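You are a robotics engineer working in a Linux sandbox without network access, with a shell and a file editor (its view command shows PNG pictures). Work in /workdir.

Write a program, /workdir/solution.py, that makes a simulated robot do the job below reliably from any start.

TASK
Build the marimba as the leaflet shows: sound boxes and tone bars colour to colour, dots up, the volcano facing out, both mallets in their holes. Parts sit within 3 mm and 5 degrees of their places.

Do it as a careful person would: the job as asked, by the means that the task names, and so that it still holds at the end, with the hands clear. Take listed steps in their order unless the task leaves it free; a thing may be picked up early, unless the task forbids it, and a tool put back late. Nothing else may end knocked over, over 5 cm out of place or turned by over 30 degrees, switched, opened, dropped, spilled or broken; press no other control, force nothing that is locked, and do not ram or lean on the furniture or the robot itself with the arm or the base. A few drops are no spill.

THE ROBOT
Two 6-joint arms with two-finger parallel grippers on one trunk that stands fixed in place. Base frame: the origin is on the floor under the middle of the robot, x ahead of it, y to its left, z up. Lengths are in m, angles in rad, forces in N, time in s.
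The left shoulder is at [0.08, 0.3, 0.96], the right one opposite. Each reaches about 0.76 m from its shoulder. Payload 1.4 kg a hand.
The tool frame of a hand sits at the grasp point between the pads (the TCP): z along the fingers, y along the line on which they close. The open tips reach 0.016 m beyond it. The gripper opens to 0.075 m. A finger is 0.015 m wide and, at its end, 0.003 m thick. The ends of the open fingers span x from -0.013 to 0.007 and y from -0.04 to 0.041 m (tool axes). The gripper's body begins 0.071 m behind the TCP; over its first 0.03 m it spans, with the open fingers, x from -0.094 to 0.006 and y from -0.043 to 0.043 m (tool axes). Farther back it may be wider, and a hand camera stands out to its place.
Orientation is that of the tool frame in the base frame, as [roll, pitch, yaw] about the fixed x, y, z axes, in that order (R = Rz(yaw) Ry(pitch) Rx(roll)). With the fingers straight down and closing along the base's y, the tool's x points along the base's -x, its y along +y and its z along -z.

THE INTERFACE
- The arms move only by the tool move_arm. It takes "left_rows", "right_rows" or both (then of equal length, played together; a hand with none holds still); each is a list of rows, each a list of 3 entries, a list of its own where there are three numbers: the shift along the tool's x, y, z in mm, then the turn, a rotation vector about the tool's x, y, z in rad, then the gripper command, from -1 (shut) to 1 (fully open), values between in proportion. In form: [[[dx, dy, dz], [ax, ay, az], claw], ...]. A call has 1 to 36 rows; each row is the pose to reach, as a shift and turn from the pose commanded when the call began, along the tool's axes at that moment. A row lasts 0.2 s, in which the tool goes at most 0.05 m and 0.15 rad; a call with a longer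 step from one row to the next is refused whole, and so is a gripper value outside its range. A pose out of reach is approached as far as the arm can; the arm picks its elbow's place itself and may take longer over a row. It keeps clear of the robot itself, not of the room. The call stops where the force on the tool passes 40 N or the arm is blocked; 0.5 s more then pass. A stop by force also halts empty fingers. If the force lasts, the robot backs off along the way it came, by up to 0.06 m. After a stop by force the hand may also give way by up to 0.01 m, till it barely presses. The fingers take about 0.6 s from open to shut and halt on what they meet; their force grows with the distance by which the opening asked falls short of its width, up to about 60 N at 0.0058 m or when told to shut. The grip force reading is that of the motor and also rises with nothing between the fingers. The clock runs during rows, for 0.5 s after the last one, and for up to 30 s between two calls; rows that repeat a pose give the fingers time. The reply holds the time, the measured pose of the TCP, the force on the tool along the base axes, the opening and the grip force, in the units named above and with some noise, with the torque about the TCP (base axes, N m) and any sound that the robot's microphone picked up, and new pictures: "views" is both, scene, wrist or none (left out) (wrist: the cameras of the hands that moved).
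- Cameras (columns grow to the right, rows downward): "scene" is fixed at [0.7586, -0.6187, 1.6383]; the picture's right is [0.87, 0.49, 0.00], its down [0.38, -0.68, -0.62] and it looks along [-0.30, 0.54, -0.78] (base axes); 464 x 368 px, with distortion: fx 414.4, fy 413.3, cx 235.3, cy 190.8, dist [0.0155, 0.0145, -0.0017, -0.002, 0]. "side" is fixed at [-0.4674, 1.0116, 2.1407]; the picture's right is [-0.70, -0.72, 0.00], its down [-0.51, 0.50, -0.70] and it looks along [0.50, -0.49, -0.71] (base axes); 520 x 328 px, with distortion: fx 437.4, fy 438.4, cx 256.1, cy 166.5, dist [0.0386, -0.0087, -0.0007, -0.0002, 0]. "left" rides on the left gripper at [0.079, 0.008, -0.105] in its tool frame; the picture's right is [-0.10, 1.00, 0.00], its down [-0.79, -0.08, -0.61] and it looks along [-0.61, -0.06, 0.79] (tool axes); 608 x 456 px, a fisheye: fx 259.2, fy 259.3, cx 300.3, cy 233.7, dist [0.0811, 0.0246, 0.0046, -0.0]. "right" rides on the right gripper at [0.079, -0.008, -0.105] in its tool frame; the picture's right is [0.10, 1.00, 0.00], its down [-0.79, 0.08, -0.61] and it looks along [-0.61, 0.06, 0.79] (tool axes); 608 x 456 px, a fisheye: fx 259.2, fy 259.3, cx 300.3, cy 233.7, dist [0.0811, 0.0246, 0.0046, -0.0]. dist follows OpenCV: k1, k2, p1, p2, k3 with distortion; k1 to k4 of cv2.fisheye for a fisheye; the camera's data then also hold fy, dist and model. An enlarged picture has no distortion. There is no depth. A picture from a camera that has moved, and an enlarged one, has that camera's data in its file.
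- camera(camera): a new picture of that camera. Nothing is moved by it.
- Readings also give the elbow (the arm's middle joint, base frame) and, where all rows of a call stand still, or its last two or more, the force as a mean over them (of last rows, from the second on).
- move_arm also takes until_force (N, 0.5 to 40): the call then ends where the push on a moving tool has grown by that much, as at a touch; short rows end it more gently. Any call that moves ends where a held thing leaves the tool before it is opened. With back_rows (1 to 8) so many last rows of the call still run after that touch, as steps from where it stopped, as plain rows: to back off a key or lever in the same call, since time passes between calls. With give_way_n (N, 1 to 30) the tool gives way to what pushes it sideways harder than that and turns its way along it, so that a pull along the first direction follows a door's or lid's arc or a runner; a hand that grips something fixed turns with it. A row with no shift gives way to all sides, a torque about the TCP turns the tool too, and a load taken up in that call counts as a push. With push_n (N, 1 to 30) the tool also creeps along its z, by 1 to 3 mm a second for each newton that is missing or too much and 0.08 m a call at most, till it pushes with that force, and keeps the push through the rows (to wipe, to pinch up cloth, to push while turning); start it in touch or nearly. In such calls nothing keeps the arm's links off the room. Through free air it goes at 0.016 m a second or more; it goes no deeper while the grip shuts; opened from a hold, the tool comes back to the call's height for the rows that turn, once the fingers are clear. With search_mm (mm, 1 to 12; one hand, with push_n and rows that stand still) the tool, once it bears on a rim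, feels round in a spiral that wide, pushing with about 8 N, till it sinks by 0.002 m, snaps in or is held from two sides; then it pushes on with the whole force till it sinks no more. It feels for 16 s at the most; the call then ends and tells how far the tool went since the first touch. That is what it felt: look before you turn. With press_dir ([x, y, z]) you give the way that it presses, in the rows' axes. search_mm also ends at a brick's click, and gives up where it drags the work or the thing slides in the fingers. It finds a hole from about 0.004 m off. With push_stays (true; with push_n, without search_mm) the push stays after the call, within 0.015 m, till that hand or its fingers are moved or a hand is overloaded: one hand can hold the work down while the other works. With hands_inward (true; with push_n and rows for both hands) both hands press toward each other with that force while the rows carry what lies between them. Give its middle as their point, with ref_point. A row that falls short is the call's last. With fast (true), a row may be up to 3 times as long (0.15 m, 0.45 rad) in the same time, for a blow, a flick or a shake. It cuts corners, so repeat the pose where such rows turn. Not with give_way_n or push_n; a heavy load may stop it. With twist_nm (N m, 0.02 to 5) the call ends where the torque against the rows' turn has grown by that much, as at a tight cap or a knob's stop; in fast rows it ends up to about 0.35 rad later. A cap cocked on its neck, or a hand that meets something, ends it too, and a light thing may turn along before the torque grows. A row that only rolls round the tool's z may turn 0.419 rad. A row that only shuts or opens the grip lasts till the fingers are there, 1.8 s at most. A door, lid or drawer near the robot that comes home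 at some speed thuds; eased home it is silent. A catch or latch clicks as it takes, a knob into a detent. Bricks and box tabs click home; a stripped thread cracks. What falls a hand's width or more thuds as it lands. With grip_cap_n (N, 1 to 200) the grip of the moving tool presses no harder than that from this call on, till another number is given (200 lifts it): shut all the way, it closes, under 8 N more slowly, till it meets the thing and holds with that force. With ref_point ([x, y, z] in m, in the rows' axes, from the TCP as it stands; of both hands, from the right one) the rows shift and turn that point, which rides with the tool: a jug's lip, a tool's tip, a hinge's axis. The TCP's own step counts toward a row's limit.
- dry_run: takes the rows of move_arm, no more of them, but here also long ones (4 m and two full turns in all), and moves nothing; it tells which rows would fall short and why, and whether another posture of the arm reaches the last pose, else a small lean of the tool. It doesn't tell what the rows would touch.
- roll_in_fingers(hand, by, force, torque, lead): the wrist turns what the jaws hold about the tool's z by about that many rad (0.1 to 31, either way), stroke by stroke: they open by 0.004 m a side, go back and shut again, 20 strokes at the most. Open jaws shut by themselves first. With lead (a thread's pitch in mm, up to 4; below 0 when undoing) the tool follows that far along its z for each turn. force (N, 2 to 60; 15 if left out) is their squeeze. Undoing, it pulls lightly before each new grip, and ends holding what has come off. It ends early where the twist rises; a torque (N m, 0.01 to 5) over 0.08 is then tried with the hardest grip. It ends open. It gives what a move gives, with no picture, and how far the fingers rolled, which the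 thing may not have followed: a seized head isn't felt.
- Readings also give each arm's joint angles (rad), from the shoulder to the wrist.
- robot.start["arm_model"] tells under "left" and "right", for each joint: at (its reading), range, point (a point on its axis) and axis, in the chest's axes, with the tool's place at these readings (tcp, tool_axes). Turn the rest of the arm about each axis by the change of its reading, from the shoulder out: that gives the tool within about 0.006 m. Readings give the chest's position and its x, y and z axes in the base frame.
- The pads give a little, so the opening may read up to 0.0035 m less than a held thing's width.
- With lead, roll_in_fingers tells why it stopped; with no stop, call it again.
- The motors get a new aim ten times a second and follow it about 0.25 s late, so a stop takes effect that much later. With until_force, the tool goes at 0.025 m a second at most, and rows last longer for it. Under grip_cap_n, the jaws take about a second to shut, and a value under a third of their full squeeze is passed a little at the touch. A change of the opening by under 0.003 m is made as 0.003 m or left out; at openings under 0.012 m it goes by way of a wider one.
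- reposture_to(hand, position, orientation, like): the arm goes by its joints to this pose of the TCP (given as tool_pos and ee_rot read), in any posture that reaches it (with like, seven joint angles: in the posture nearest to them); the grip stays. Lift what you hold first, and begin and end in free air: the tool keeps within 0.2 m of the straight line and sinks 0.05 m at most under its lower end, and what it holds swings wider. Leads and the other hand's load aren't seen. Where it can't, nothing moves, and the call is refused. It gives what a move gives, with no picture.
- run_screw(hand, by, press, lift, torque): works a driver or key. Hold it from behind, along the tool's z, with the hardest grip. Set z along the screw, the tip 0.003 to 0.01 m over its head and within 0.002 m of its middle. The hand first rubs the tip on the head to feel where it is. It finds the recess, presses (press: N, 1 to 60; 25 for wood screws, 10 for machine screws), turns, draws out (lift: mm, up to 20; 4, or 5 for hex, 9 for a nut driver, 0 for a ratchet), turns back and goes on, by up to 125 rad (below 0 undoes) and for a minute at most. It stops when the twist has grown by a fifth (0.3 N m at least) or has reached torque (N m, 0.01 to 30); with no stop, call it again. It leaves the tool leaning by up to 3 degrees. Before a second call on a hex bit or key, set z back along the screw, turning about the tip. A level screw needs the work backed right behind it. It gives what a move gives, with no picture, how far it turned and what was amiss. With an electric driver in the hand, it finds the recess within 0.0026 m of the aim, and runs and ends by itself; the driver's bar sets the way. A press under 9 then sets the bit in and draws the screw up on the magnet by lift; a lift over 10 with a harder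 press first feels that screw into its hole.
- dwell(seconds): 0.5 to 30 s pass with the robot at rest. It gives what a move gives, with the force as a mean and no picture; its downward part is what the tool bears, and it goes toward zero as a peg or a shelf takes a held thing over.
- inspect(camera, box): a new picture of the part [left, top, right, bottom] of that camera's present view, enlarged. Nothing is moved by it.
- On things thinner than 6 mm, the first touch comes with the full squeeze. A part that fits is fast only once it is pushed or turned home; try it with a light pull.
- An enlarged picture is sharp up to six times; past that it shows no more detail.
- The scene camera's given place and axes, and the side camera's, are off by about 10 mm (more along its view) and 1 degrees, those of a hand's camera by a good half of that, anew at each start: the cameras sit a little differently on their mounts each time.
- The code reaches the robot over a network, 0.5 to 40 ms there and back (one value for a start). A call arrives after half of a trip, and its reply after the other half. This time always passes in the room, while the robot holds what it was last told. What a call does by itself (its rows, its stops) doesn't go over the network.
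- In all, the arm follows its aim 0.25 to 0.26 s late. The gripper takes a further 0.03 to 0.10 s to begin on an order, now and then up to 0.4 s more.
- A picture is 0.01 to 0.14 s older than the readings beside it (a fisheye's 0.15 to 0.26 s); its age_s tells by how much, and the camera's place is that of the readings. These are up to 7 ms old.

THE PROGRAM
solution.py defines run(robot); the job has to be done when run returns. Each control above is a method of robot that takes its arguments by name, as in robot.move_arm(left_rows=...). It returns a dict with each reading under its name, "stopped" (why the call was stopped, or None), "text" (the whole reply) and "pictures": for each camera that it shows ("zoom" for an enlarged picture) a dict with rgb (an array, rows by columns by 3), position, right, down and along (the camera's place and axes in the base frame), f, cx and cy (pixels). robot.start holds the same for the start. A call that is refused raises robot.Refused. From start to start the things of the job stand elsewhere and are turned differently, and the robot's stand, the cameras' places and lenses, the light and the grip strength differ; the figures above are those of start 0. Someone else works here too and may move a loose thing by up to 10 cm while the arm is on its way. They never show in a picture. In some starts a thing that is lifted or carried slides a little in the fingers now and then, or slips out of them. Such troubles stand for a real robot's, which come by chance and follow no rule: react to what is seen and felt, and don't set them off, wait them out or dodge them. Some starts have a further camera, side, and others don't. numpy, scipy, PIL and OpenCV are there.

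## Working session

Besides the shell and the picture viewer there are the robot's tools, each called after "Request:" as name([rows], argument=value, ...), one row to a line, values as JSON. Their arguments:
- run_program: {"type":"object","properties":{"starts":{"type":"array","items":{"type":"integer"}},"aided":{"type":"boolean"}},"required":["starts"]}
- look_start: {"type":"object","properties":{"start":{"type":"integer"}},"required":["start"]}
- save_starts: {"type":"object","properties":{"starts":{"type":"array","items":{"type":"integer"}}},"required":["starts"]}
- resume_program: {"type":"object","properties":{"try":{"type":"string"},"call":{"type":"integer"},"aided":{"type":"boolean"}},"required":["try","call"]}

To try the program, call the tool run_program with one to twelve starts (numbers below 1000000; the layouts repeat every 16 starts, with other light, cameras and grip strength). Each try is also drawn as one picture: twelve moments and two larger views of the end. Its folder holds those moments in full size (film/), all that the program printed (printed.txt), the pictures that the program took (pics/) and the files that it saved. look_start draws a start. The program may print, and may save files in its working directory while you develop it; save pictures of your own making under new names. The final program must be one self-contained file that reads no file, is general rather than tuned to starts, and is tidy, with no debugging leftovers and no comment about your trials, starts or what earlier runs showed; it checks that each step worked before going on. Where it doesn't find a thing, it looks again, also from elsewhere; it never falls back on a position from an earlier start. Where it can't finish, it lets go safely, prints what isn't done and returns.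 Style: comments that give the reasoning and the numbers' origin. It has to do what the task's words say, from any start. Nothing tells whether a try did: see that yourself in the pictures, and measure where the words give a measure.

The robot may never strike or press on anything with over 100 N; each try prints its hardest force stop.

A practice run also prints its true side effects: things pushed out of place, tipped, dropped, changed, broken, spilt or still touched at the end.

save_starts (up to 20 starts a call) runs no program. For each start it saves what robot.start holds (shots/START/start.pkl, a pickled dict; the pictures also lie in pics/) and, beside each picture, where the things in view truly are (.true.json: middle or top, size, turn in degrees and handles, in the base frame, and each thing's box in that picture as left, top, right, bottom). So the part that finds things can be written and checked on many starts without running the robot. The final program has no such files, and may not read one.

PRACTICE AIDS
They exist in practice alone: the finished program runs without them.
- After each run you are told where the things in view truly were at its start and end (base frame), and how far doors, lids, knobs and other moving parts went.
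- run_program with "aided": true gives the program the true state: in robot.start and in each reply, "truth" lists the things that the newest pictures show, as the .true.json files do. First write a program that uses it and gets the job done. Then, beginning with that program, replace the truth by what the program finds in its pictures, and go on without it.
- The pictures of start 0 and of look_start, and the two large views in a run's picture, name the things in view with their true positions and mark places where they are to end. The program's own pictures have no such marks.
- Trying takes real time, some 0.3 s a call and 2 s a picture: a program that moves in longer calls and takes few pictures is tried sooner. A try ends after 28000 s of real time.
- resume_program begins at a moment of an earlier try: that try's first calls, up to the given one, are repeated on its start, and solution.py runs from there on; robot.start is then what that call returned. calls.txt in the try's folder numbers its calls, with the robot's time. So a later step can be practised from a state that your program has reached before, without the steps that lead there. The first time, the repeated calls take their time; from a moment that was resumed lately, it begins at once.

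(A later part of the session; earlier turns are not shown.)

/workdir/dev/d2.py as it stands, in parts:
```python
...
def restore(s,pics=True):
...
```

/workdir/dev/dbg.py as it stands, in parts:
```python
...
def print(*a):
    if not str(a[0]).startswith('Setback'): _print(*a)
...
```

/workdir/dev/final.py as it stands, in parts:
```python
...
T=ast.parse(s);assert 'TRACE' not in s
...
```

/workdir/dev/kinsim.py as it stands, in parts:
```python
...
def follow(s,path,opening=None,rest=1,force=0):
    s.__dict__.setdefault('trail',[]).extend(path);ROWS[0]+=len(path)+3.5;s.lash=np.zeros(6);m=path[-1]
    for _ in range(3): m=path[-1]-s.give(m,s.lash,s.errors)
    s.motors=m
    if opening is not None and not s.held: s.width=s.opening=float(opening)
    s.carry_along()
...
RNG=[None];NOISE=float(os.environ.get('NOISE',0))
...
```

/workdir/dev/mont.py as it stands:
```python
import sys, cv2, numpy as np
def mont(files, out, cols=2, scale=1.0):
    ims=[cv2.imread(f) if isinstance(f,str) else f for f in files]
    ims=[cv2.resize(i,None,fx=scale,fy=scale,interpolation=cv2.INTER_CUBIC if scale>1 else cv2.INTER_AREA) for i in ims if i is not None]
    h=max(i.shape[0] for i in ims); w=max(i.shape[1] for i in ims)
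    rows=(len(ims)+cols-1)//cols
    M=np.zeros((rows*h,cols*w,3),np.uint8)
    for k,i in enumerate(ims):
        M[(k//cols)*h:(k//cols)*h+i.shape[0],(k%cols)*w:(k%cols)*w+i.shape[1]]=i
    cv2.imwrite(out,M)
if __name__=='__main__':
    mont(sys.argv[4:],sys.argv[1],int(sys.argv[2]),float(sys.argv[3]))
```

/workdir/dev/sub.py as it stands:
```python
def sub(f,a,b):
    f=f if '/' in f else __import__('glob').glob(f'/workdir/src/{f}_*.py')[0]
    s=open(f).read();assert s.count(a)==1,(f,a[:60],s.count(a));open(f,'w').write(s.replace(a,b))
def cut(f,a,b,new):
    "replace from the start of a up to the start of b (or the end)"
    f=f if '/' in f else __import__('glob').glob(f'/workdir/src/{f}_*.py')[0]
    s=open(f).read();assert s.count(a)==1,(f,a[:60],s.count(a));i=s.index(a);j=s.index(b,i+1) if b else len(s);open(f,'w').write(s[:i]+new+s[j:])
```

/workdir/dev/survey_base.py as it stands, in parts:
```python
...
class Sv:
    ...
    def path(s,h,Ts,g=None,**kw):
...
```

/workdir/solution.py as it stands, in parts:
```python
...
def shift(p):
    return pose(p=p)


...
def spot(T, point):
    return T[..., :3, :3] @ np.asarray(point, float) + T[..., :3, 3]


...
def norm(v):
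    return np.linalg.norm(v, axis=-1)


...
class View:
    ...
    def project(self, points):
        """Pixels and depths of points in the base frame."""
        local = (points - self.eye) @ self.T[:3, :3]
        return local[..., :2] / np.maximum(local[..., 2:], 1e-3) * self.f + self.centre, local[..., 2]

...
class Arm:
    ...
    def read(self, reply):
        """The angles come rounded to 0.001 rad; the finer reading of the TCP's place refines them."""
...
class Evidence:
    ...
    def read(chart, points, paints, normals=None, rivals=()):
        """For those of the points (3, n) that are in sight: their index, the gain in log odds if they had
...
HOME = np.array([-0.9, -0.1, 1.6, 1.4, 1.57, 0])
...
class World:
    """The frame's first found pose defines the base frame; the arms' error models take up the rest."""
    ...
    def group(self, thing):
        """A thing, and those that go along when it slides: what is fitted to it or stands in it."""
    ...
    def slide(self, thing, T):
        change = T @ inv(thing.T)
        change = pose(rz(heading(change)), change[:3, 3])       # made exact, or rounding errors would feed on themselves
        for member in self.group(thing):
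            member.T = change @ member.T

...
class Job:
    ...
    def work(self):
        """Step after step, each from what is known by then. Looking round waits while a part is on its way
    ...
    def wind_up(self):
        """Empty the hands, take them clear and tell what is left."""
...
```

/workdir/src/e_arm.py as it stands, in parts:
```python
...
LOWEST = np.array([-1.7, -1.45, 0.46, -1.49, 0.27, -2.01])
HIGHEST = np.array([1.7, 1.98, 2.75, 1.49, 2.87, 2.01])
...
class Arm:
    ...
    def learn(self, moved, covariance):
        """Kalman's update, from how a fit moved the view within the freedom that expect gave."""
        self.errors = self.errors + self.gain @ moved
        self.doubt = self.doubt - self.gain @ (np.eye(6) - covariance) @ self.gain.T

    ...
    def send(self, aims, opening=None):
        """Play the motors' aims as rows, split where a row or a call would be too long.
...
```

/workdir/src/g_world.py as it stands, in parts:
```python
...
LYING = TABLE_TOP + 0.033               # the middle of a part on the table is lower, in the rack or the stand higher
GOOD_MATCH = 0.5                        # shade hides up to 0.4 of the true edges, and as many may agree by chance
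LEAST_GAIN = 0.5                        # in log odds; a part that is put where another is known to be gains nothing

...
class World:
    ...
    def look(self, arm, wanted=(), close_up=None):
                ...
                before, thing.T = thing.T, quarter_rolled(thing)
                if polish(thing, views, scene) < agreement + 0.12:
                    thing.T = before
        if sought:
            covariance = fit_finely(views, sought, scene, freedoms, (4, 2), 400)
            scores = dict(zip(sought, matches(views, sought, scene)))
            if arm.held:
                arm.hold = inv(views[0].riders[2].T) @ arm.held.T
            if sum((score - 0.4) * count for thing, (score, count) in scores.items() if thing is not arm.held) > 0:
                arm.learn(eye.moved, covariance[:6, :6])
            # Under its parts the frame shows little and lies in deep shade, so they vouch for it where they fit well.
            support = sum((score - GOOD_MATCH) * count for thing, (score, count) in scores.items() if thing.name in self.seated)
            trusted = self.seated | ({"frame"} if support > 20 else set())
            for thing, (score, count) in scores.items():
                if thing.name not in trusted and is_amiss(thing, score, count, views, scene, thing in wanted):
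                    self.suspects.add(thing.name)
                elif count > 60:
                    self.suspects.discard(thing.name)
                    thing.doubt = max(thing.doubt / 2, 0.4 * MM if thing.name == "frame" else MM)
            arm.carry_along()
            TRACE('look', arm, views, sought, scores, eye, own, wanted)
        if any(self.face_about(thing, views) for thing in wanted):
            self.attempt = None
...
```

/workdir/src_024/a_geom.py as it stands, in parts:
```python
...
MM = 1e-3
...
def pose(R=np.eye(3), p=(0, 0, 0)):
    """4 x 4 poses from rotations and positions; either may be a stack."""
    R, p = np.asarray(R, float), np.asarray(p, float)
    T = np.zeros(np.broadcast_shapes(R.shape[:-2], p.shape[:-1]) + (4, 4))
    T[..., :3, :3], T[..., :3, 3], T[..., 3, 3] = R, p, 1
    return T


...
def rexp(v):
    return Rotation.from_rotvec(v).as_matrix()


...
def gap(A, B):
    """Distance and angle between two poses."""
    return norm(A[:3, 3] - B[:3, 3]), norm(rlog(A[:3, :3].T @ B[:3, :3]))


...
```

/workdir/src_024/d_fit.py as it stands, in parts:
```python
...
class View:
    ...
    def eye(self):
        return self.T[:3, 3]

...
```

View /workdir/v/m.png

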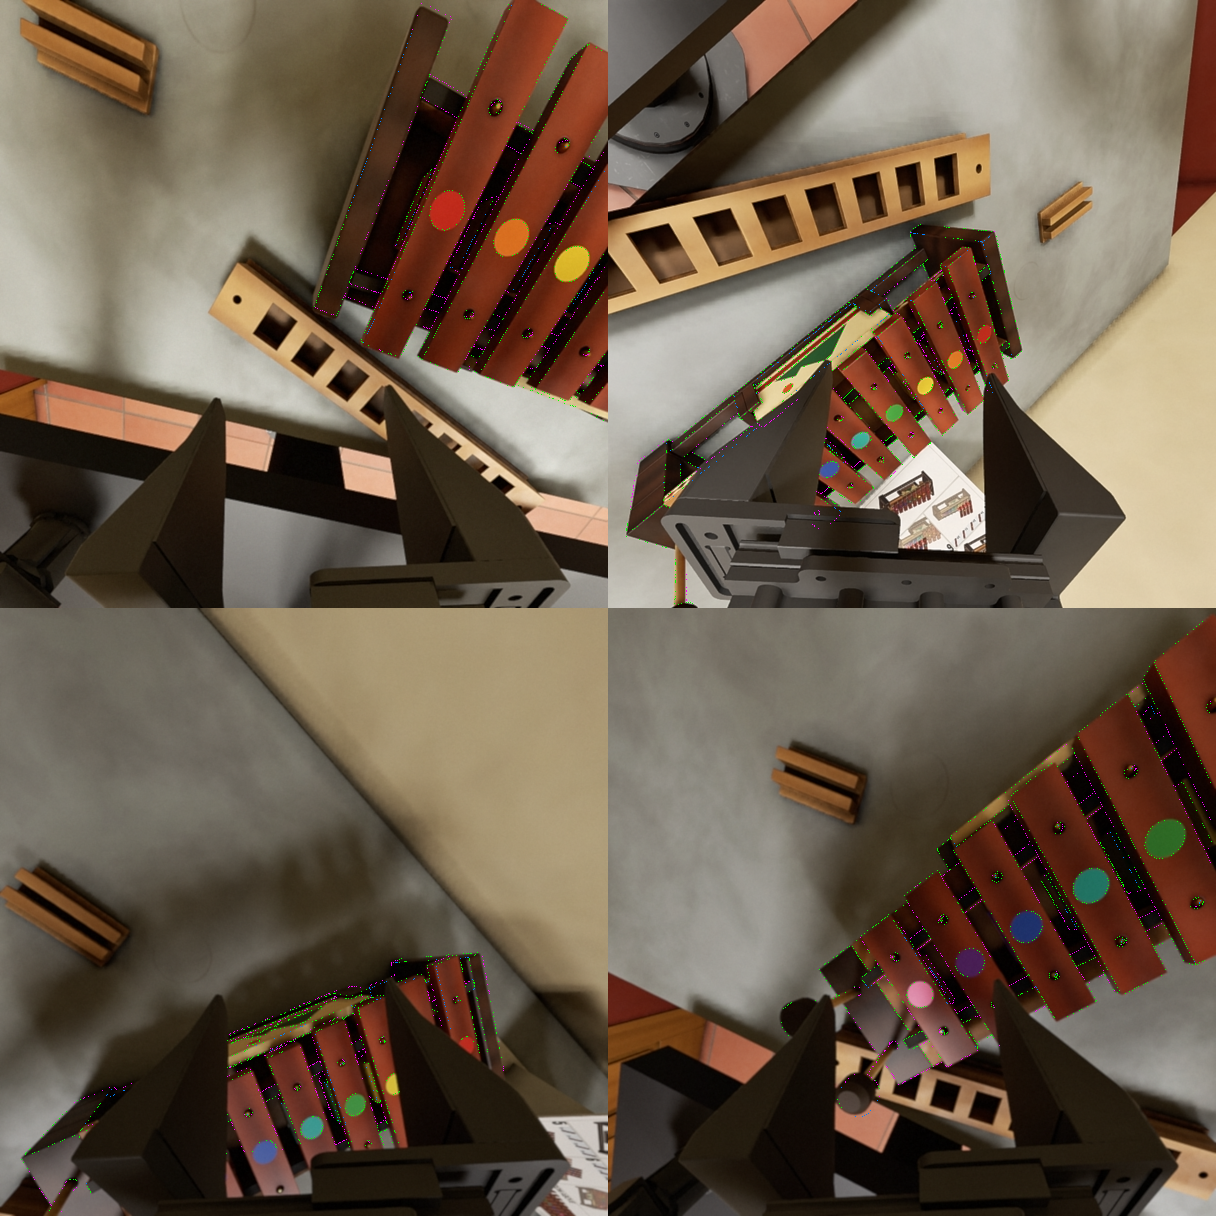

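```bash
cd /workdir; export OMP_NUM_THREADS=1; PYTHONPATH=dev python - <<'E'
from sub import *
cut('g','''            if sum((score - 0.4) * count for thing, (score, count) in scores.items() if thing is not arm.held) > 0:''','''            for thing, (score, count) in scores.items():
                if thing.name not in trusted''','''            support = {thing: (score - FAIR_MATCH) * count for thing, (score, count) in scores.items() if thing is not arm.held}
            if sum(support.values()) > 0:
                arm.learn(eye.moved, covariance[:6, :6])
            # Under its parts the frame shows little and lies in deep shade, so they vouch for it where they fit well.
            vouched = sum(support[thing] for thing in support if thing.name in self.seated) > 20
            trusted = self.seated | ({"frame"} if vouched else set())
''')
sub('g','''GOOD_MATCH = 0.5                        # shade hides up to 0.4 of the true edges, and as many may agree by chance
''','''GOOD_MATCH, FAIR_MATCH = 0.5, 0.4       # shade hides up to 0.4 of the true edges, and as many may agree by chance
''')
E
grep -n "def look" -A58 src/g_world.py | tail -28; sed -n 1,200p dev/kinsim.py | cut -c1-220; cat dev/final.py
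```

```text
464-        if sought:
465-            covariance = fit_finely(views, sought, scene, freedoms, (4, 2), 400)
466-            scores = dict(zip(sought, matches(views, sought, scene)))
467-            if arm.held:
468-                arm.hold = inv(views[0].riders[2].T) @ arm.held.T
469-            support = {thing: (score - FAIR_MATCH) * count for thing, (score, count) in scores.items() if thing is not arm.held}
470-            if sum(support.values()) > 0:
471-                arm.learn(eye.moved, covariance[:6, :6])
472-            # Under its parts the frame shows little and lies in deep shade, so they vouch for it where they fit well.
473-            vouched = sum(support[thing] for thing in support if thing.name in self.seated) > 20
474-            trusted = self.seated | ({"frame"} if vouched else set())
475-            for thing, (score, count) in scores.items():
476-                if thing.name not in trusted and is_amiss(thing, score, count, views, scene, thing in wanted):
477-                    self.suspects.add(thing.name)
478-                elif count > 60:
479-                    self.suspects.discard(thing.name)
480-                    thing.doubt = max(thing.doubt / 2, 0.4 * MM if thing.name == "frame" else MM)
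481-            arm.carry_along()
482-            TRACE('look', arm, views, sought, scores, eye, own, wanted)
483-        if any(self.face_about(thing, views) for thing in wanted):
484-            self.attempt = None
485-            raise Setback("the panel is another way round")
486-        if arm.held and arm.held.name in self.suspects and self.has_slid(arm):
487-            raise Setback(f"the {arm.held.name} has slid in the fingers")
488-        for thing in wanted:
489-            if thing.name in self.suspects:
490-                raise Setback(f"the {thing.name} isn't where it should be")
491-        return views
"offline run of the job's logic with a perfect robot and no pictures"
from d2 import *
import traceback,re
V=os.environ.get('V');L=lib.__dict__;OUT=[];T0=time.time();ROWS=[0]
def tr(kind,*A):
    if kind=='do':
        what,t,p=A;n=t.name.replace(' box','B').replace(' bar','b').replace(' mallet','M')
        if what=='take': OUT.append(f'| {n} {p.start.arm.name[0].upper()}{p.cost:.1f}')
        elif what=='held': OUT.append('lay' if not p else 'H' if p.meetings else f'p{p.cost:.1f}')
        elif what=='rake':
            if not OUT[-1].startswith(('| '+n,'| ASIDE')): OUT.append(f'| RAKE {n} {p.arm.name[0].upper()}{p.cost:.1f}')
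        elif what=='back': OUT.append('| BACK')
        elif what=='aside': OUT.append(f'| ASIDE {n}')
        else: OUT.append(f'| {"drag" if p.press else "push"}{"*" if p.arm.held else ""} {n} {p.arm.name[0].upper()}({p.move[0]*1000:.0f},{p.move[1]*1000:.0f})')
    elif kind=='options': OUT.append(str(A[0]).replace('np.float64','').replace('(','').replace(')','').replace(' ',''))
    elif kind=='search' and V=='2' and (A[1]>4 or not np.isfinite(A[3])): OUT.append(f'<{A[0]} {A[1]} {A[3]} {A[4]}>{A[5]}>')
L['TRACE']=tr
def follow(s,path,opening=None,rest=1,force=0):
    s.__dict__.setdefault('trail',[]).extend(path);ROWS[0]+=len(path)+3.5;s.lash=np.zeros(6);m=path[-1]
    for _ in range(3): m=path[-1]-s.give(m,s.lash,s.errors)
    s.motors=m
    if opening is not None and not s.held: s.width=s.opening=float(opening)
    s.carry_along()
def grip(s,o): s.opening=s.width=o if o else s.want-1.5*MM
def haul(s,move,press): s.follow([s.solve(shift(move)@s.tool)[0]]);return move
Arm.start_afresh=lambda s:0;Arm.send=lambda s,aims,o:grip(s,o);Arm.follow=follow;Arm.grip=grip;Arm.haul=haul;Arm.settle=lambda s,goal,*a,**k:(s.follow([s.solve(goal)[0]]) if len(a)<3 else 0,0)[1]
_close=close_on
def close(w,arm,t,stop): arm.want=stop.grasp.width[0];_close(w,arm,t,stop)
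L['close_on']=close
RNG=[None];NOISE=float(os.environ.get('NOISE',0))
_nudge=nudge
def noisy(w,t,plan):
    T0=t.T;_nudge(w,t,plan);g=w.group(t);rng=RNG[0];others=[o for o in w.scene if o not in g and not w.holder(o) and o.shape is not TABLE]
    loose=[o for o in others if o.name in PARTS and o.centre[2]<.77];firm=solid([o for o in others if o not in loose]);went=(t.centre-spot(T0,t.shape.middle))
    if NOISE:
        T1=t.T;own=blocks_at(solid(g),inv(T1));c1=clearance(blocks_at(own,T1[None]),firm,MM)[0];L_=norm(plan.move)*plan.follows
        for k in range(30):
            T=blend(T0,T1,rng.uniform(.35,1.2) if plan.press else rng.uniform(.75,1.05));c=spot(T,t.shape.middle)
            T=pose(rz(rng.normal()*.2*L_/t.shape.radius),c+np.append(rng.normal(0,(.05 if plan.press else .12)*L_,2),0))@shift(-c)@T
            if clearance(blocks_at(own,T[None]),firm,MM)[0]>min(c1,0)-MM: w.slide(t,T);break
    for o in loose:
        d=unit((o.centre-t.centre)*[1,1,0]) if t.name in PARTS else unit(went*[1,1,0]);n=0
        while distance(o,t,MM)<-1.5*MM and n<80 and abs(o.centre[2]-t.centre[2])<(.008 if t.shape in BOXES and o.shape in BOXES else 1): o.T=shift(2*MM*d)@o.T;n+=1
    if t.centre[0]<w['table'].T[0,3]-.005: OUT.append('FELL')
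L['nudge']=noisy
def look(s,arm,wanted=(),close_up=None): s.suspects.clear();return []
World.look=look;World.track=lambda *a:0;World.picture=lambda *a:0;World.close_ups=lambda *a:[]
def simulate(s):
    global T0
    RNG[0]=np.random.default_rng(int(NOISE));N=[0];HIST=[];OUT.clear();ROWS[0]=0;T0=time.time();w,_=restore(s,False);job=Job(w.robot);job.world=w
    for a in w.arms.values(): a.follow([HOME],.075)
    bad=0
    for k in range(110):
        if V and OUT[N[0]:]: print(f'{time.time()-T0:.0f}s',*OUT[N[0]:],flush=True);N[0]=len(OUT)
        HIST.append({n:t.T for n,t in w.things.items()});pickle.dump(HIST,open(f'/tmp/hist{s}.pkl','wb'))
        try:
            w.attempt=None
            if not job.step(): break
        except Setback as e:
            OUT.append(f'!!{e}');bad+=1
            if w.attempt: w.failures.append(w.attempt)
            if bad>4: break
        except Exception: traceback.print_exc();break
    print(f'L{s} seated {len(w.seated)} {time.time()-T0:.0f}s sim {ROWS[0]*.2:.0f}s',re.sub(r'\| \w+ [LR][0-3]\.. (H )?p[01]\.. ?','.',' '.join(OUT)),flush=True);pickle.dump({n:t.T for n,t in w.things.items()},open(f'/tm
if __name__=='__main__':
    for s in map(int,sys.argv[1:]): simulate(s);print(__import__("resource").getrusage(0).ru_maxrss//1024,"MB")
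import ast,glob,builtins,re
s='\n\n\n'.join(open(f).read().rstrip() for f in sorted(glob.glob('/workdir/src/*.py')))+'\n'
L=s.split('\n');drop=set()
for n in ast.walk(ast.parse(s)):
    if isinstance(n,ast.Expr) and isinstance(n.value,ast.Call) and getattr(n.value.func,'id','')=='TRACE': drop|=set(range(n.lineno-1,n.end_lineno))
s='\n'.join(l for k,l in enumerate(L) if k not in drop)
T=ast.parse(s);assert 'TRACE' not in s
loads={n.id for n in ast.walk(T) if isinstance(n,ast.Name) and isinstance(n.ctx,ast.Load)}
attrs={n.attr for n in ast.walk(T) if isinstance(n,ast.Attribute) and isinstance(n.ctx,ast.Load)}
stores={n.id for n in ast.walk(T) if isinstance(n,ast.Name) and isinstance(n.ctx,ast.Store)}|{n.arg for n in ast.walk(T) if isinstance(n,ast.arg)}
defs={n.name for n in ast.walk(T) if isinstance(n,(ast.FunctionDef,ast.ClassDef))}
imps={(a.asname or a.name) for n in ast.walk(T) if isinstance(n,(ast.Import,ast.ImportFrom)) for a in n.names}
exc={n.name for n in ast.walk(T) if isinstance(n,ast.ExceptHandler)}
print('undefined',loads-stores-defs-imps-exc-set(dir(builtins)))
print('unused defs',{d for d in defs|imps if d not in loads|attrs and not d.startswith('__')})
print('unused globals',{n.id for st in T.body if isinstance(st,ast.Assign) for t in st.targets for n in ast.walk(t) if isinstance(n,ast.Name)}-loads)
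print('unused attrs',{n.attr for n in ast.walk(T) if isinstance(n,ast.Attribute) and isinstance(n.ctx,ast.Store)}-attrs)
for f in ast.walk(T):
    if isinstance(f,ast.FunctionDef):
        st={n.id for n in ast.walk(f) if isinstance(n,ast.Name) and isinstance(n.ctx,ast.Store)}|{a.arg for a in f.args.args}
        ld={n.id for n in ast.walk(f) if isinstance(n,ast.Name) and isinstance(n.ctx,ast.Load)}
        if st-ld-{'_','self'}: print('unused in',f.name,st-ld-{'_','self'})
print('lines',s.count('\n'),'longest',max(map(len,s.split('\n'))),'over 130:',sum(len(l)>130 for l in s.split('\n')))
open('/workdir/solution.py','w').write(s)
```

```bash
cd /workdir; export OMP_NUM_THREADS=1; grep -v -E "^[0-9]+ [0-9.]+ s (move_arm|inspect|reposture_to)$" runs/025_start113/calls.txt | head; grep -n repost runs/025_start113/calls.txt | tr '\n' ';'; cat > dev/t_send.py <<'E'
from d2 import *
w,_=restore(0,False);rng=np.random.default_rng(0);worst=[0,0];N=0
class R:
    start=w.robot.start;Refused=KeyError
    def move_arm(s,**k):
        global N
        rows=list(k.values())[0];T=[np.eye(4)]+[pose(rexp(np.array(r[1])),np.array(r[0])*MM) for r in rows];N+=len(rows);assert len(rows)<=36
        for a,b in zip(T,T[1:]):
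            g=gap(a,b);worst[0]=max(worst[0],g[0]);worst[1]=max(worst[1],g[1])
        return dict(text='',stopped=None)
for a in w.arms.values():
    a.robot=R();a.read=lambda r:0
    for k in range(150):
        q=rng.uniform(LOWEST,HIGHEST);a.send([q,q+rng.normal(0,.05,6),q,q],.03)
print(worst,N)
E
cd dev; time python t_send.py
```

```text
222:222 400.8 s reposture_to;247:247 456.6 s reposture_to;249:249 458.0 s reposture_to;293:293 566.4 s reposture_to;427:427 749.2 s reposture_to;452:452 776.2 s reposture_to;528:528 914.9 s reposture_to;530:530 917.8 s reposture_to;552:552 978.2 s reposture_to;898:898 1538.7 s reposture_to;919:919 1571.1 s reposture_to;944:944 1606.3 s reposture_to;1078:1078 1796.8 s reposture_to;1100:1100 1835.6 s reposture_to;[np.float64(0.04599328011944171), np.float64(0.13998059859038278)] 9062
real	0m3.730s
user	0m3.618s
sys	0m0.108s
```

```bash
cd /workdir; export OMP_NUM_THREADS=1; for n in 222 247 293 427 452 528 552 898 919 944 1078 1100; do sed -n "$((n-4)),$((n+3))p" runs/025_start113/calls.txt | awk '{printf "%s:%s:%s ", $1,$2,substr($4,1,4)} END{print ""}'; done; ls runs/025_start113/film
```

```text
218:395.3:move 219:396.6:move 220:398.0:move 221:400.1:move 222:400.8:repo 223:400.8:insp 224:400.9:insp 225:400.9:insp 
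243:448.2:insp 244:451.0:move 245:451.0:insp 246:455.8:move 247:456.6:repo 248:457.3:move 249:458.0:repo 250:462.7:move 
289:555.7:move 290:559.8:move 291:559.8:insp 292:565.7:move 293:566.4:repo 294:568.0:move 295:568.0:insp 296:570.1:move 
423:743.6:move 424:745.0:move 425:746.3:move 426:748.4:move 427:749.2:repo 428:749.2:insp 429:749.2:insp 430:749.2:insp 
448:770.5:move 449:771.8:move 450:773.1:move 451:775.5:move 452:776.2:repo 453:776.2:insp 454:776.2:insp 455:776.3:insp 
524:910.4:move 525:911.7:move 526:913.0:move 527:914.2:move 528:914.9:repo 529:917.1:move 530:917.8:repo 531:917.8:insp 
548:972.6:move 549:974.0:move 550:975.4:move 551:977.5:move 552:978.2:repo 553:978.2:insp 554:978.3:insp 555:978.6:insp 
894:1533.1:move 895:1534.4:move 896:1535.7:move 897:1538.0:move 898:1538.7:repo 899:1538.7:insp 900:1538.8:insp 901:1538.8:insp 
915:1565.5:move 916:1566.9:move 917:1568.2:move 918:1570.4:move 919:1571.1:repo 920:1571.1:insp 921:1571.2:insp 922:1571.2:insp 
940:1600.9:move 941:1602.2:move 942:1603.5:move 943:1605.6:move 944:1606.3:repo 945:1606.3:insp 946:1606.4:insp 947:1606.4:insp 
1074:1791.1:move 1075:1792.4:move 1076:1793.7:move 1077:1796.0:move 1078:1796.8:repo 1079:1796.8:insp 1080:1796.8:insp 1081:1796.8:insp 
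1096:1829.9:move 1097:1831.2:move 1098:1832.5:move 1099:1834.8:move 1100:1835.6:repo 1101:1835.6:insp 1102:1835.6:insp 1103:1835.6:insp 
00_0s.png
01_44s.png
02_144s.png
03_221s.png
04_310s.png
05_516s.png
06_727s.png
07_1126s.png
08_1323s.png
09_1555s.png
10_1915s.png
11_2238s.png
```

```bash
cd /workdir; export OMP_NUM_THREADS=1; python - <<'E'
import sys,glob,cv2,os
sys.path.insert(0,'dev')
from mont import mont
ims=[]
fs=[f for f in sorted(glob.glob(f'runs/025_start113/pics/*.png'),key=lambda f:int(os.path.basename(f).split('_')[0])) if 235<=int(os.path.basename(f).split('_')[0])<=292]
for f in fs[:28]:
    i=cv2.imread(f);i=cv2.resize(i,(270,int(270*i.shape[0]/i.shape[1])),interpolation=cv2.INTER_AREA);cv2.putText(i,os.path.basename(f)[:3],(3,20),0,.7,(0,255,255),2);ims.append(i)
mont(ims,'v/m.png',7,1)
E
sed -n 222,262p runs/025_start113/calls.txt | awk '{printf "%s:%s:%s ", $1,$2,substr($4,1,4)} END{print ""}'
```

```text
222:400.8:repo 223:400.8:insp 224:400.9:insp 225:400.9:insp 226:401.8:insp 227:401.9:insp 228:401.9:insp 229:410.2:move 230:410.9:move 231:411.0:insp 232:411.0:insp 233:414.9:move 234:414.9:insp 235:419.3:move 236:426.5:move 237:429.4:move 238:429.4:insp 239:435.8:move 240:435.8:insp 241:441.6:move 242:448.2:move 243:448.2:insp 244:451.0:move 245:451.0:insp 246:455.8:move 247:456.6:repo 248:457.3:move 249:458.0:repo 250:462.7:move 251:469.3:move 252:469.3:insp 253:476.7:move 254:479.5:move 255:479.5:insp 256:482.0:move 257:482.0:insp 258:489.1:move 259:492.8:move 260:492.8:insp 261:502.7:move 262:503.4:move 
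```

View /workdir/v/m.png

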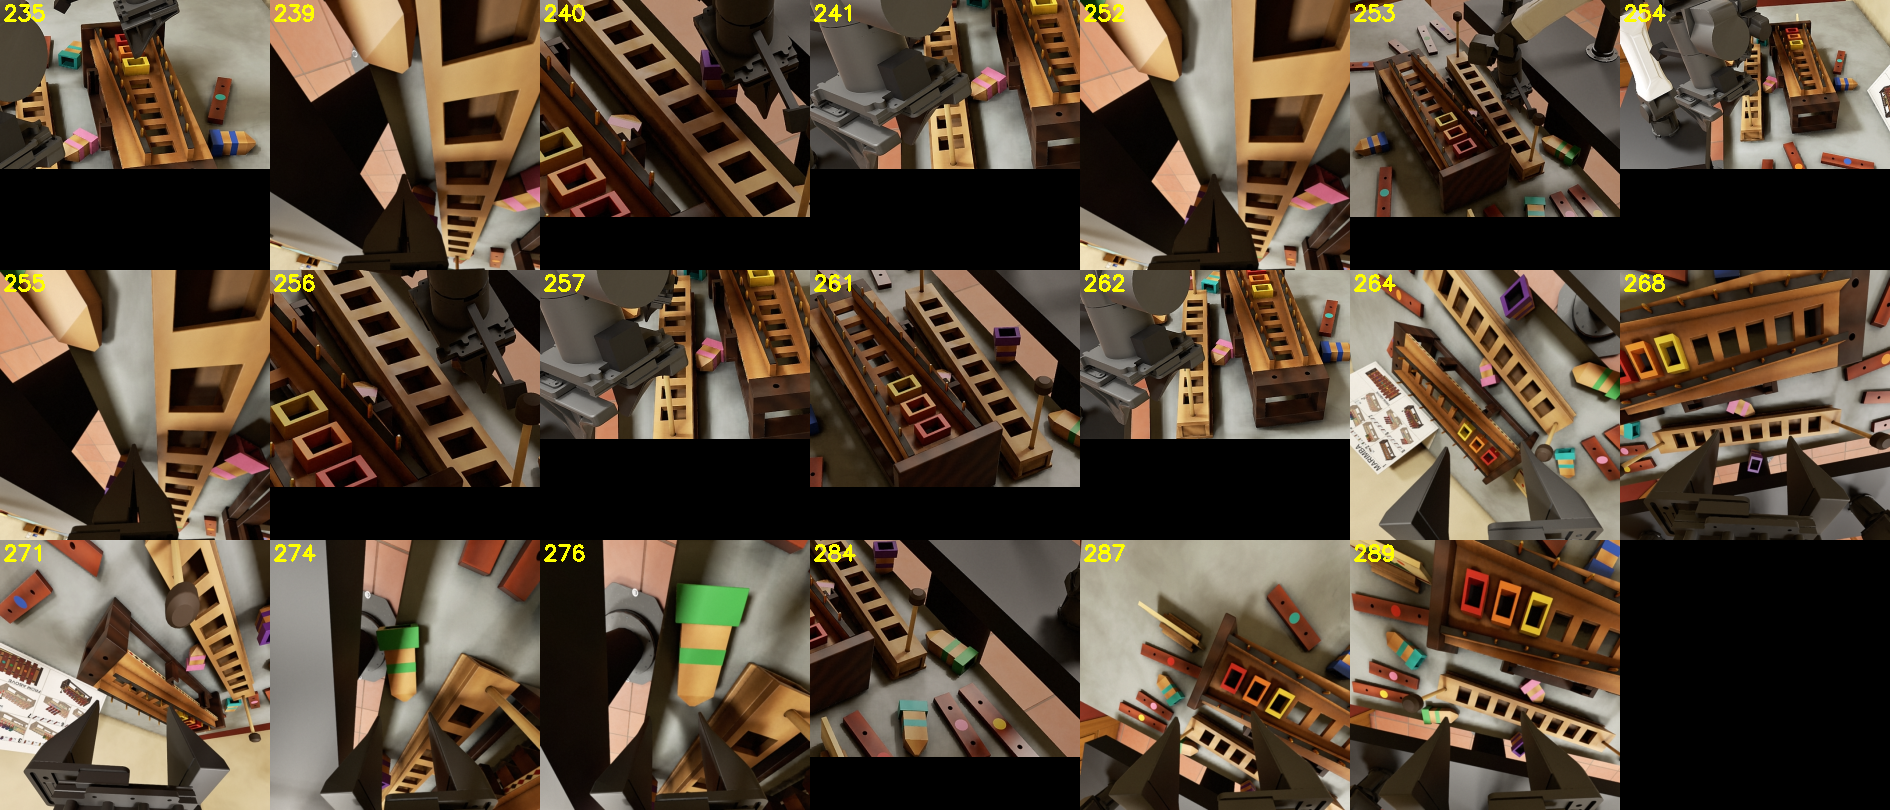

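```bash
cd /workdir/dev; export OMP_NUM_THREADS=1; cat > t_rev.py <<'E'
from d2 import *
lib.TRACE=lambda k,*A: k=='reviewed' and print('  ',k,A)
for s in map(int,sys.argv[1:]):
    w,views=restore(s);T0={n:t.T.copy() for n,t in w.things.items()}
    hand=[v for v in views if v.camera in w.arms];fixed=[v for v in views if v.camera not in w.arms];cur={}
    def travel(arm,q,opening=None):
        v=min((v for v in hand if v.camera==arm.name),key=lambda v:norm(v.postures[arm.name][0]-q));cur[arm.name]=v;arm.motors,arm.lash,arm.width=v.postures[arm.name]
    w.travel=travel;w.park=lambda a:0;w.picture=lambda c,b:cur[c];w.close_ups=lambda p,r=0:sorted(fixed,key=lambda v:norm(v.project(p)[0]-v.size/2))[:1]
    w.mounts={'scene':None};w.tiles=lambda c:fixed
    for every in (False,True):
        riders=[t.name for t in w.group(w['rack'])[1:]]
        w.slide(w['rack'],T0['rack']@shift((.05,0,0)));w.suspects={'first mallet'};t0=time.time()
        try: w.review(every)
        except Setback as e: print('SETBACK',e)
        print(s,every,riders,{n:round(float(norm(t.centre-spot(T0[n],t.shape.middle))*1000),1) for n,t in w.things.items() if norm(t.centre-spot(T0[n],t.shape.middle))>.002},w.suspects,f'{time.time()-t0:.0f}s')
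E
cat > t_work.py <<'E'
from kinsim import *
def review(s,everywhere=False): s.suspects.clear()
World.review=review;World.all_home=lambda s:len(s.seated)==19
RNG[0]=np.random.default_rng(0)
w,_=restore(int(sys.argv[1]),False);job=Job(w.robot);job.world=w
for a in w.arms.values(): a.follow([HOME],.075)
job.wind_up(job.work());print(' '.join(OUT)[-600:]);job.wind_up(False)
E
(python t_rev.py 15 1 6 > /tmp/a.txt 2>&1 & timeout 400 python t_work.py 15 > /tmp/b.txt 2>&1; wait); cat /tmp/a.txt /tmp/b.txt; cd ..; python dev/final.py; diff final_024.py solution.py
```

```text
   reviewed (['rack', 'first mallet'], 'near', 'missing', [])
15 False ['red box', 'first mallet', 'second mallet'] {} {'red box'} 3s
   reviewed (['rack', 'first mallet', 'red box'], 'everywhere', 'missing', [])
15 True ['red box', 'second mallet', 'first mallet'] {'pink bar': 2.4, 'second mallet': 2.2} set() 10s
   reviewed (['rack', 'first mallet'], 'near', 'missing', [])
1 False ['orange box', 'first mallet', 'second mallet'] {} {'orange box'} 3s
   reviewed (['rack', 'first mallet', 'second mallet', 'orange box'], 'everywhere', 'missing', [])
1 True ['orange box', 'second mallet', 'first mallet'] {} set() 10s
   reviewed (['rack', 'first mallet'], 'near', 'missing', [])
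6 False ['green box', 'pink box', 'red box', 'orange box', 'first mallet', 'second mallet'] {'second mallet': 3.6} {'green box', 'second mallet', 'pink box', 'orange box', 'red box'} 3s
   reviewed (['rack', 'first mallet', 'green box', 'second mallet', 'pink box', 'orange box', 'red box'], 'everywhere', 'missing', [])
6 True ['green box', 'pink box', 'red box', 'orange box', 'second mallet', 'first mallet'] {} set() 15s
Setback: the left hand can't get at the orange bar.
The marimba is built.
,12.3,inf] | push rack L(52,-0) | greenB L5.7 H p0.6 | purpleB L7.3 H H p0.4 | pinkB R0.7 p0.3 [11.9] | drag tealB L(-6,-52) [8.3] | drag tealB R(-9,-85) [5.2] | drag tealB R(14,-50) | tealB R2.8 H p0.3 [6.9] | drag blueB R(33,-18) | blueB R2.9 p1.8 [3.9] | push stand L(23,-12) | panel L5.1 H H p0.2 | redb L0.7 p0.1 | orangeb R3.5 H H H p0.7 | yellowb L0.9 p0.3 | greenb R2.6 p1.0 | tealb L0.9 p0.3 | blueb R0.9 p0.3 | purpleb R5.9 H p0.7 [24.8] [24.8,inf,inf,inf] | drag pinkb L(19,-65) [24.6] [24.6,inf,inf,inf,inf] | drag pinkb L(25,46) | pinkb L6.7 H p0.7 | firstM R0.5 p0.2 | secondM R1.9 p0.2
Every part has been fitted, but the last look didn't confirm it.
undefined set()
unused defs {'run'}
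unused globals set()
unused attrs set()
lines 3329 longest 130 over 130: 0
1005,1008c1005,1010
<             far, turn = gap(*chain(self.side, [last, aim])[2])
<             parts = int(max(far / 0.046, turn / 0.14)) + 1
<             poses += [last + (aim - last) * (k + 1) / parts for k in range(parts)]
<             last = aim
---
>             for parts in itertools.count(1):
>                 between = np.linspace(last, aim, parts + 1)
>                 tools = chain(self.side, between)[2]
>                 if all(far < 0.046 and turn < 0.14 for far, turn in map(gap, tools, tools[1:])):
>                     break
>             poses, last = poses + list(between[1:]), aim
1403c1405
< GOOD_MATCH = 0.5                        # shade hides up to 0.4 of the true edges, and as many may agree by chance
---
> GOOD_MATCH, FAIR_MATCH = 0.5, 0.4       # shade hides up to 0.4 of the true edges, and as many may agree by chance
1837c1839,1840
<             if sum((score - 0.4) * count for thing, (score, count) in scores.items() if thing is not arm.held) > 0:
---
>             support = {thing: (score - FAIR_MATCH) * count for thing, (score, count) in scores.items() if thing is not arm.held}
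>             if sum(support.values()) > 0:
1838a1842,1844
>             # Under its parts the frame shows little and lies in deep shade, so they vouch for it where they fit well.
>             vouched = sum(support[thing] for thing in support if thing.name in self.seated) > 20
>             trusted = self.seated | ({"frame"} if vouched else set())
1840c1846
<                 if thing.name not in self.seated and is_amiss(thing, score, count, views, scene, thing in wanted):
---
>                 if thing.name not in trusted and is_amiss(thing, score, count, views, scene, thing in wanted):
1929c1935,1937
<         also for what is missing."""
---
>         also for what is missing. A part that stood in the rack may have been moved with it."""
>         if "rack" in self.things and (everywhere or any(thing.name in self.suspects for thing in self.group(self["rack"]))):
>             self.suspects.add("rack")
2891a2900,2901
>     if thing.shape is RACK:         # from close by one of its slots passes for the next
>         world.suspects.add(thing.name)
2992,2993c3002,3003
< # many times, the job is given up.
< MOST_STEPS, MOST_REPEATS = 150, 8
---
> # many times with no more parts fitted, the job is given up.
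> MOST_STEPS, MOST_REPEATS = 180, 12
3272c3282
<         It is done when a last look finds every part in its seat."""
---
>         It is done when a last look finds every part in its seat; gives whether it came to that."""
3289c3299
<                     return
---
>                     return True
3292,3295c3302,3306
<                 setbacks[str(setback)] += 1
<                 upset = True
<                 if setbacks[str(setback)] == MOST_REPEATS:
<                     return
---
>                 kind, upset = (str(setback), len(world.seated)), True
>                 setbacks[kind] += 1
>                 if setbacks[kind] == MOST_REPEATS:
>                     break
>         return False
3297c3308
<     def wind_up(self):
---
>     def wind_up(self, confirmed):
3310c3321,3324
<         print("Not fitted: " + ", ".join(left) + "." if left else "The marimba is built.")
---
>         if left:
>             print("Not fitted: " + ", ".join(left) + ".")
>         else:
>             print("The marimba is built." if confirmed else "Every part has been fitted, but the last look didn't confirm it.")
3315,3316c3329
<     job.work()
<     job.wind_up()
---
>     job.wind_up(job.work())
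```

```bash
cd /workdir && ls && wc -l solution.py && cp solution.py final_026.py && rm -rf src_026 && cp -r src src_026 && python -c "import ast;ast.parse(open('solution.py').read())" && diff <(cat final_024.py) solution.py | head -200
```

```text
data
dev
final_024.py
pics
runs
shots
solution.py
src
src_022
src_023
src_024
src_ctx10
src_ctx5
src_ctx6
src_ctx7
src_ctx8
src_ctx9
start0
v
3329 solution.py
1005,1008c1005,1010
<             far, turn = gap(*chain(self.side, [last, aim])[2])
<             parts = int(max(far / 0.046, turn / 0.14)) + 1
<             poses += [last + (aim - last) * (k + 1) / parts for k in range(parts)]
<             last = aim
---
>             for parts in itertools.count(1):
>                 between = np.linspace(last, aim, parts + 1)
>                 tools = chain(self.side, between)[2]
>                 if all(far < 0.046 and turn < 0.14 for far, turn in map(gap, tools, tools[1:])):
>                     break
>             poses, last = poses + list(between[1:]), aim
1403c1405
< GOOD_MATCH = 0.5                        # shade hides up to 0.4 of the true edges, and as many may agree by chance
---
> GOOD_MATCH, FAIR_MATCH = 0.5, 0.4       # shade hides up to 0.4 of the true edges, and as many may agree by chance
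1837c1839,1840
<             if sum((score - 0.4) * count for thing, (score, count) in scores.items() if thing is not arm.held) > 0:
---
>             support = {thing: (score - FAIR_MATCH) * count for thing, (score, count) in scores.items() if thing is not arm.held}
>             if sum(support.values()) > 0:
1838a1842,1844
>             # Under its parts the frame shows little and lies in deep shade, so they vouch for it where they fit well.
>             vouched = sum(support[thing] for thing in support if thing.name in self.seated) > 20
>             trusted = self.seated | ({"frame"} if vouched else set())
1840c1846
<                 if thing.name not in self.seated and is_amiss(thing, score, count, views, scene, thing in wanted):
---
>                 if thing.name not in trusted and is_amiss(thing, score, count, views, scene, thing in wanted):
1929c1935,1937
<         also for what is missing."""
---
>         also for what is missing. A part that stood in the rack may have been moved with it."""
>         if "rack" in self.things and (everywhere or any(thing.name in self.suspects for thing in self.group(self["rack"]))):
>             self.suspects.add("rack")
2891a2900,2901
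>     if thing.shape is RACK:         # from close by one of its slots passes for the next
>         world.suspects.add(thing.name)
2992,2993c3002,3003
< # many times, the job is given up.
< MOST_STEPS, MOST_REPEATS = 150, 8
---
> # many times with no more parts fitted, the job is given up.
> MOST_STEPS, MOST_REPEATS = 180, 12
3272c3282
<         It is done when a last look finds every part in its seat."""
---
>         It is done when a last look finds every part in its seat; gives whether it came to that."""
3289c3299
<                     return
---
>                     return True
3292,3295c3302,3306
<                 setbacks[str(setback)] += 1
<                 upset = True
<                 if setbacks[str(setback)] == MOST_REPEATS:
<                     return
---
>                 kind, upset = (str(setback), len(world.seated)), True
>                 setbacks[kind] += 1
>                 if setbacks[kind] == MOST_REPEATS:
>                     break
>         return False
3297c3308
<     def wind_up(self):
---
>     def wind_up(self, confirmed):
3310c3321,3324
<         print("Not fitted: " + ", ".join(left) + "." if left else "The marimba is built.")
---
>         if left:
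>             print("Not fitted: " + ", ".join(left) + ".")
>         else:
>             print("The marimba is built." if confirmed else "Every part has been fitted, but the last look didn't confirm it.")
3315,3316c3329
<     job.work()
<     job.wind_up()
---
>     job.wind_up(job.work())
```

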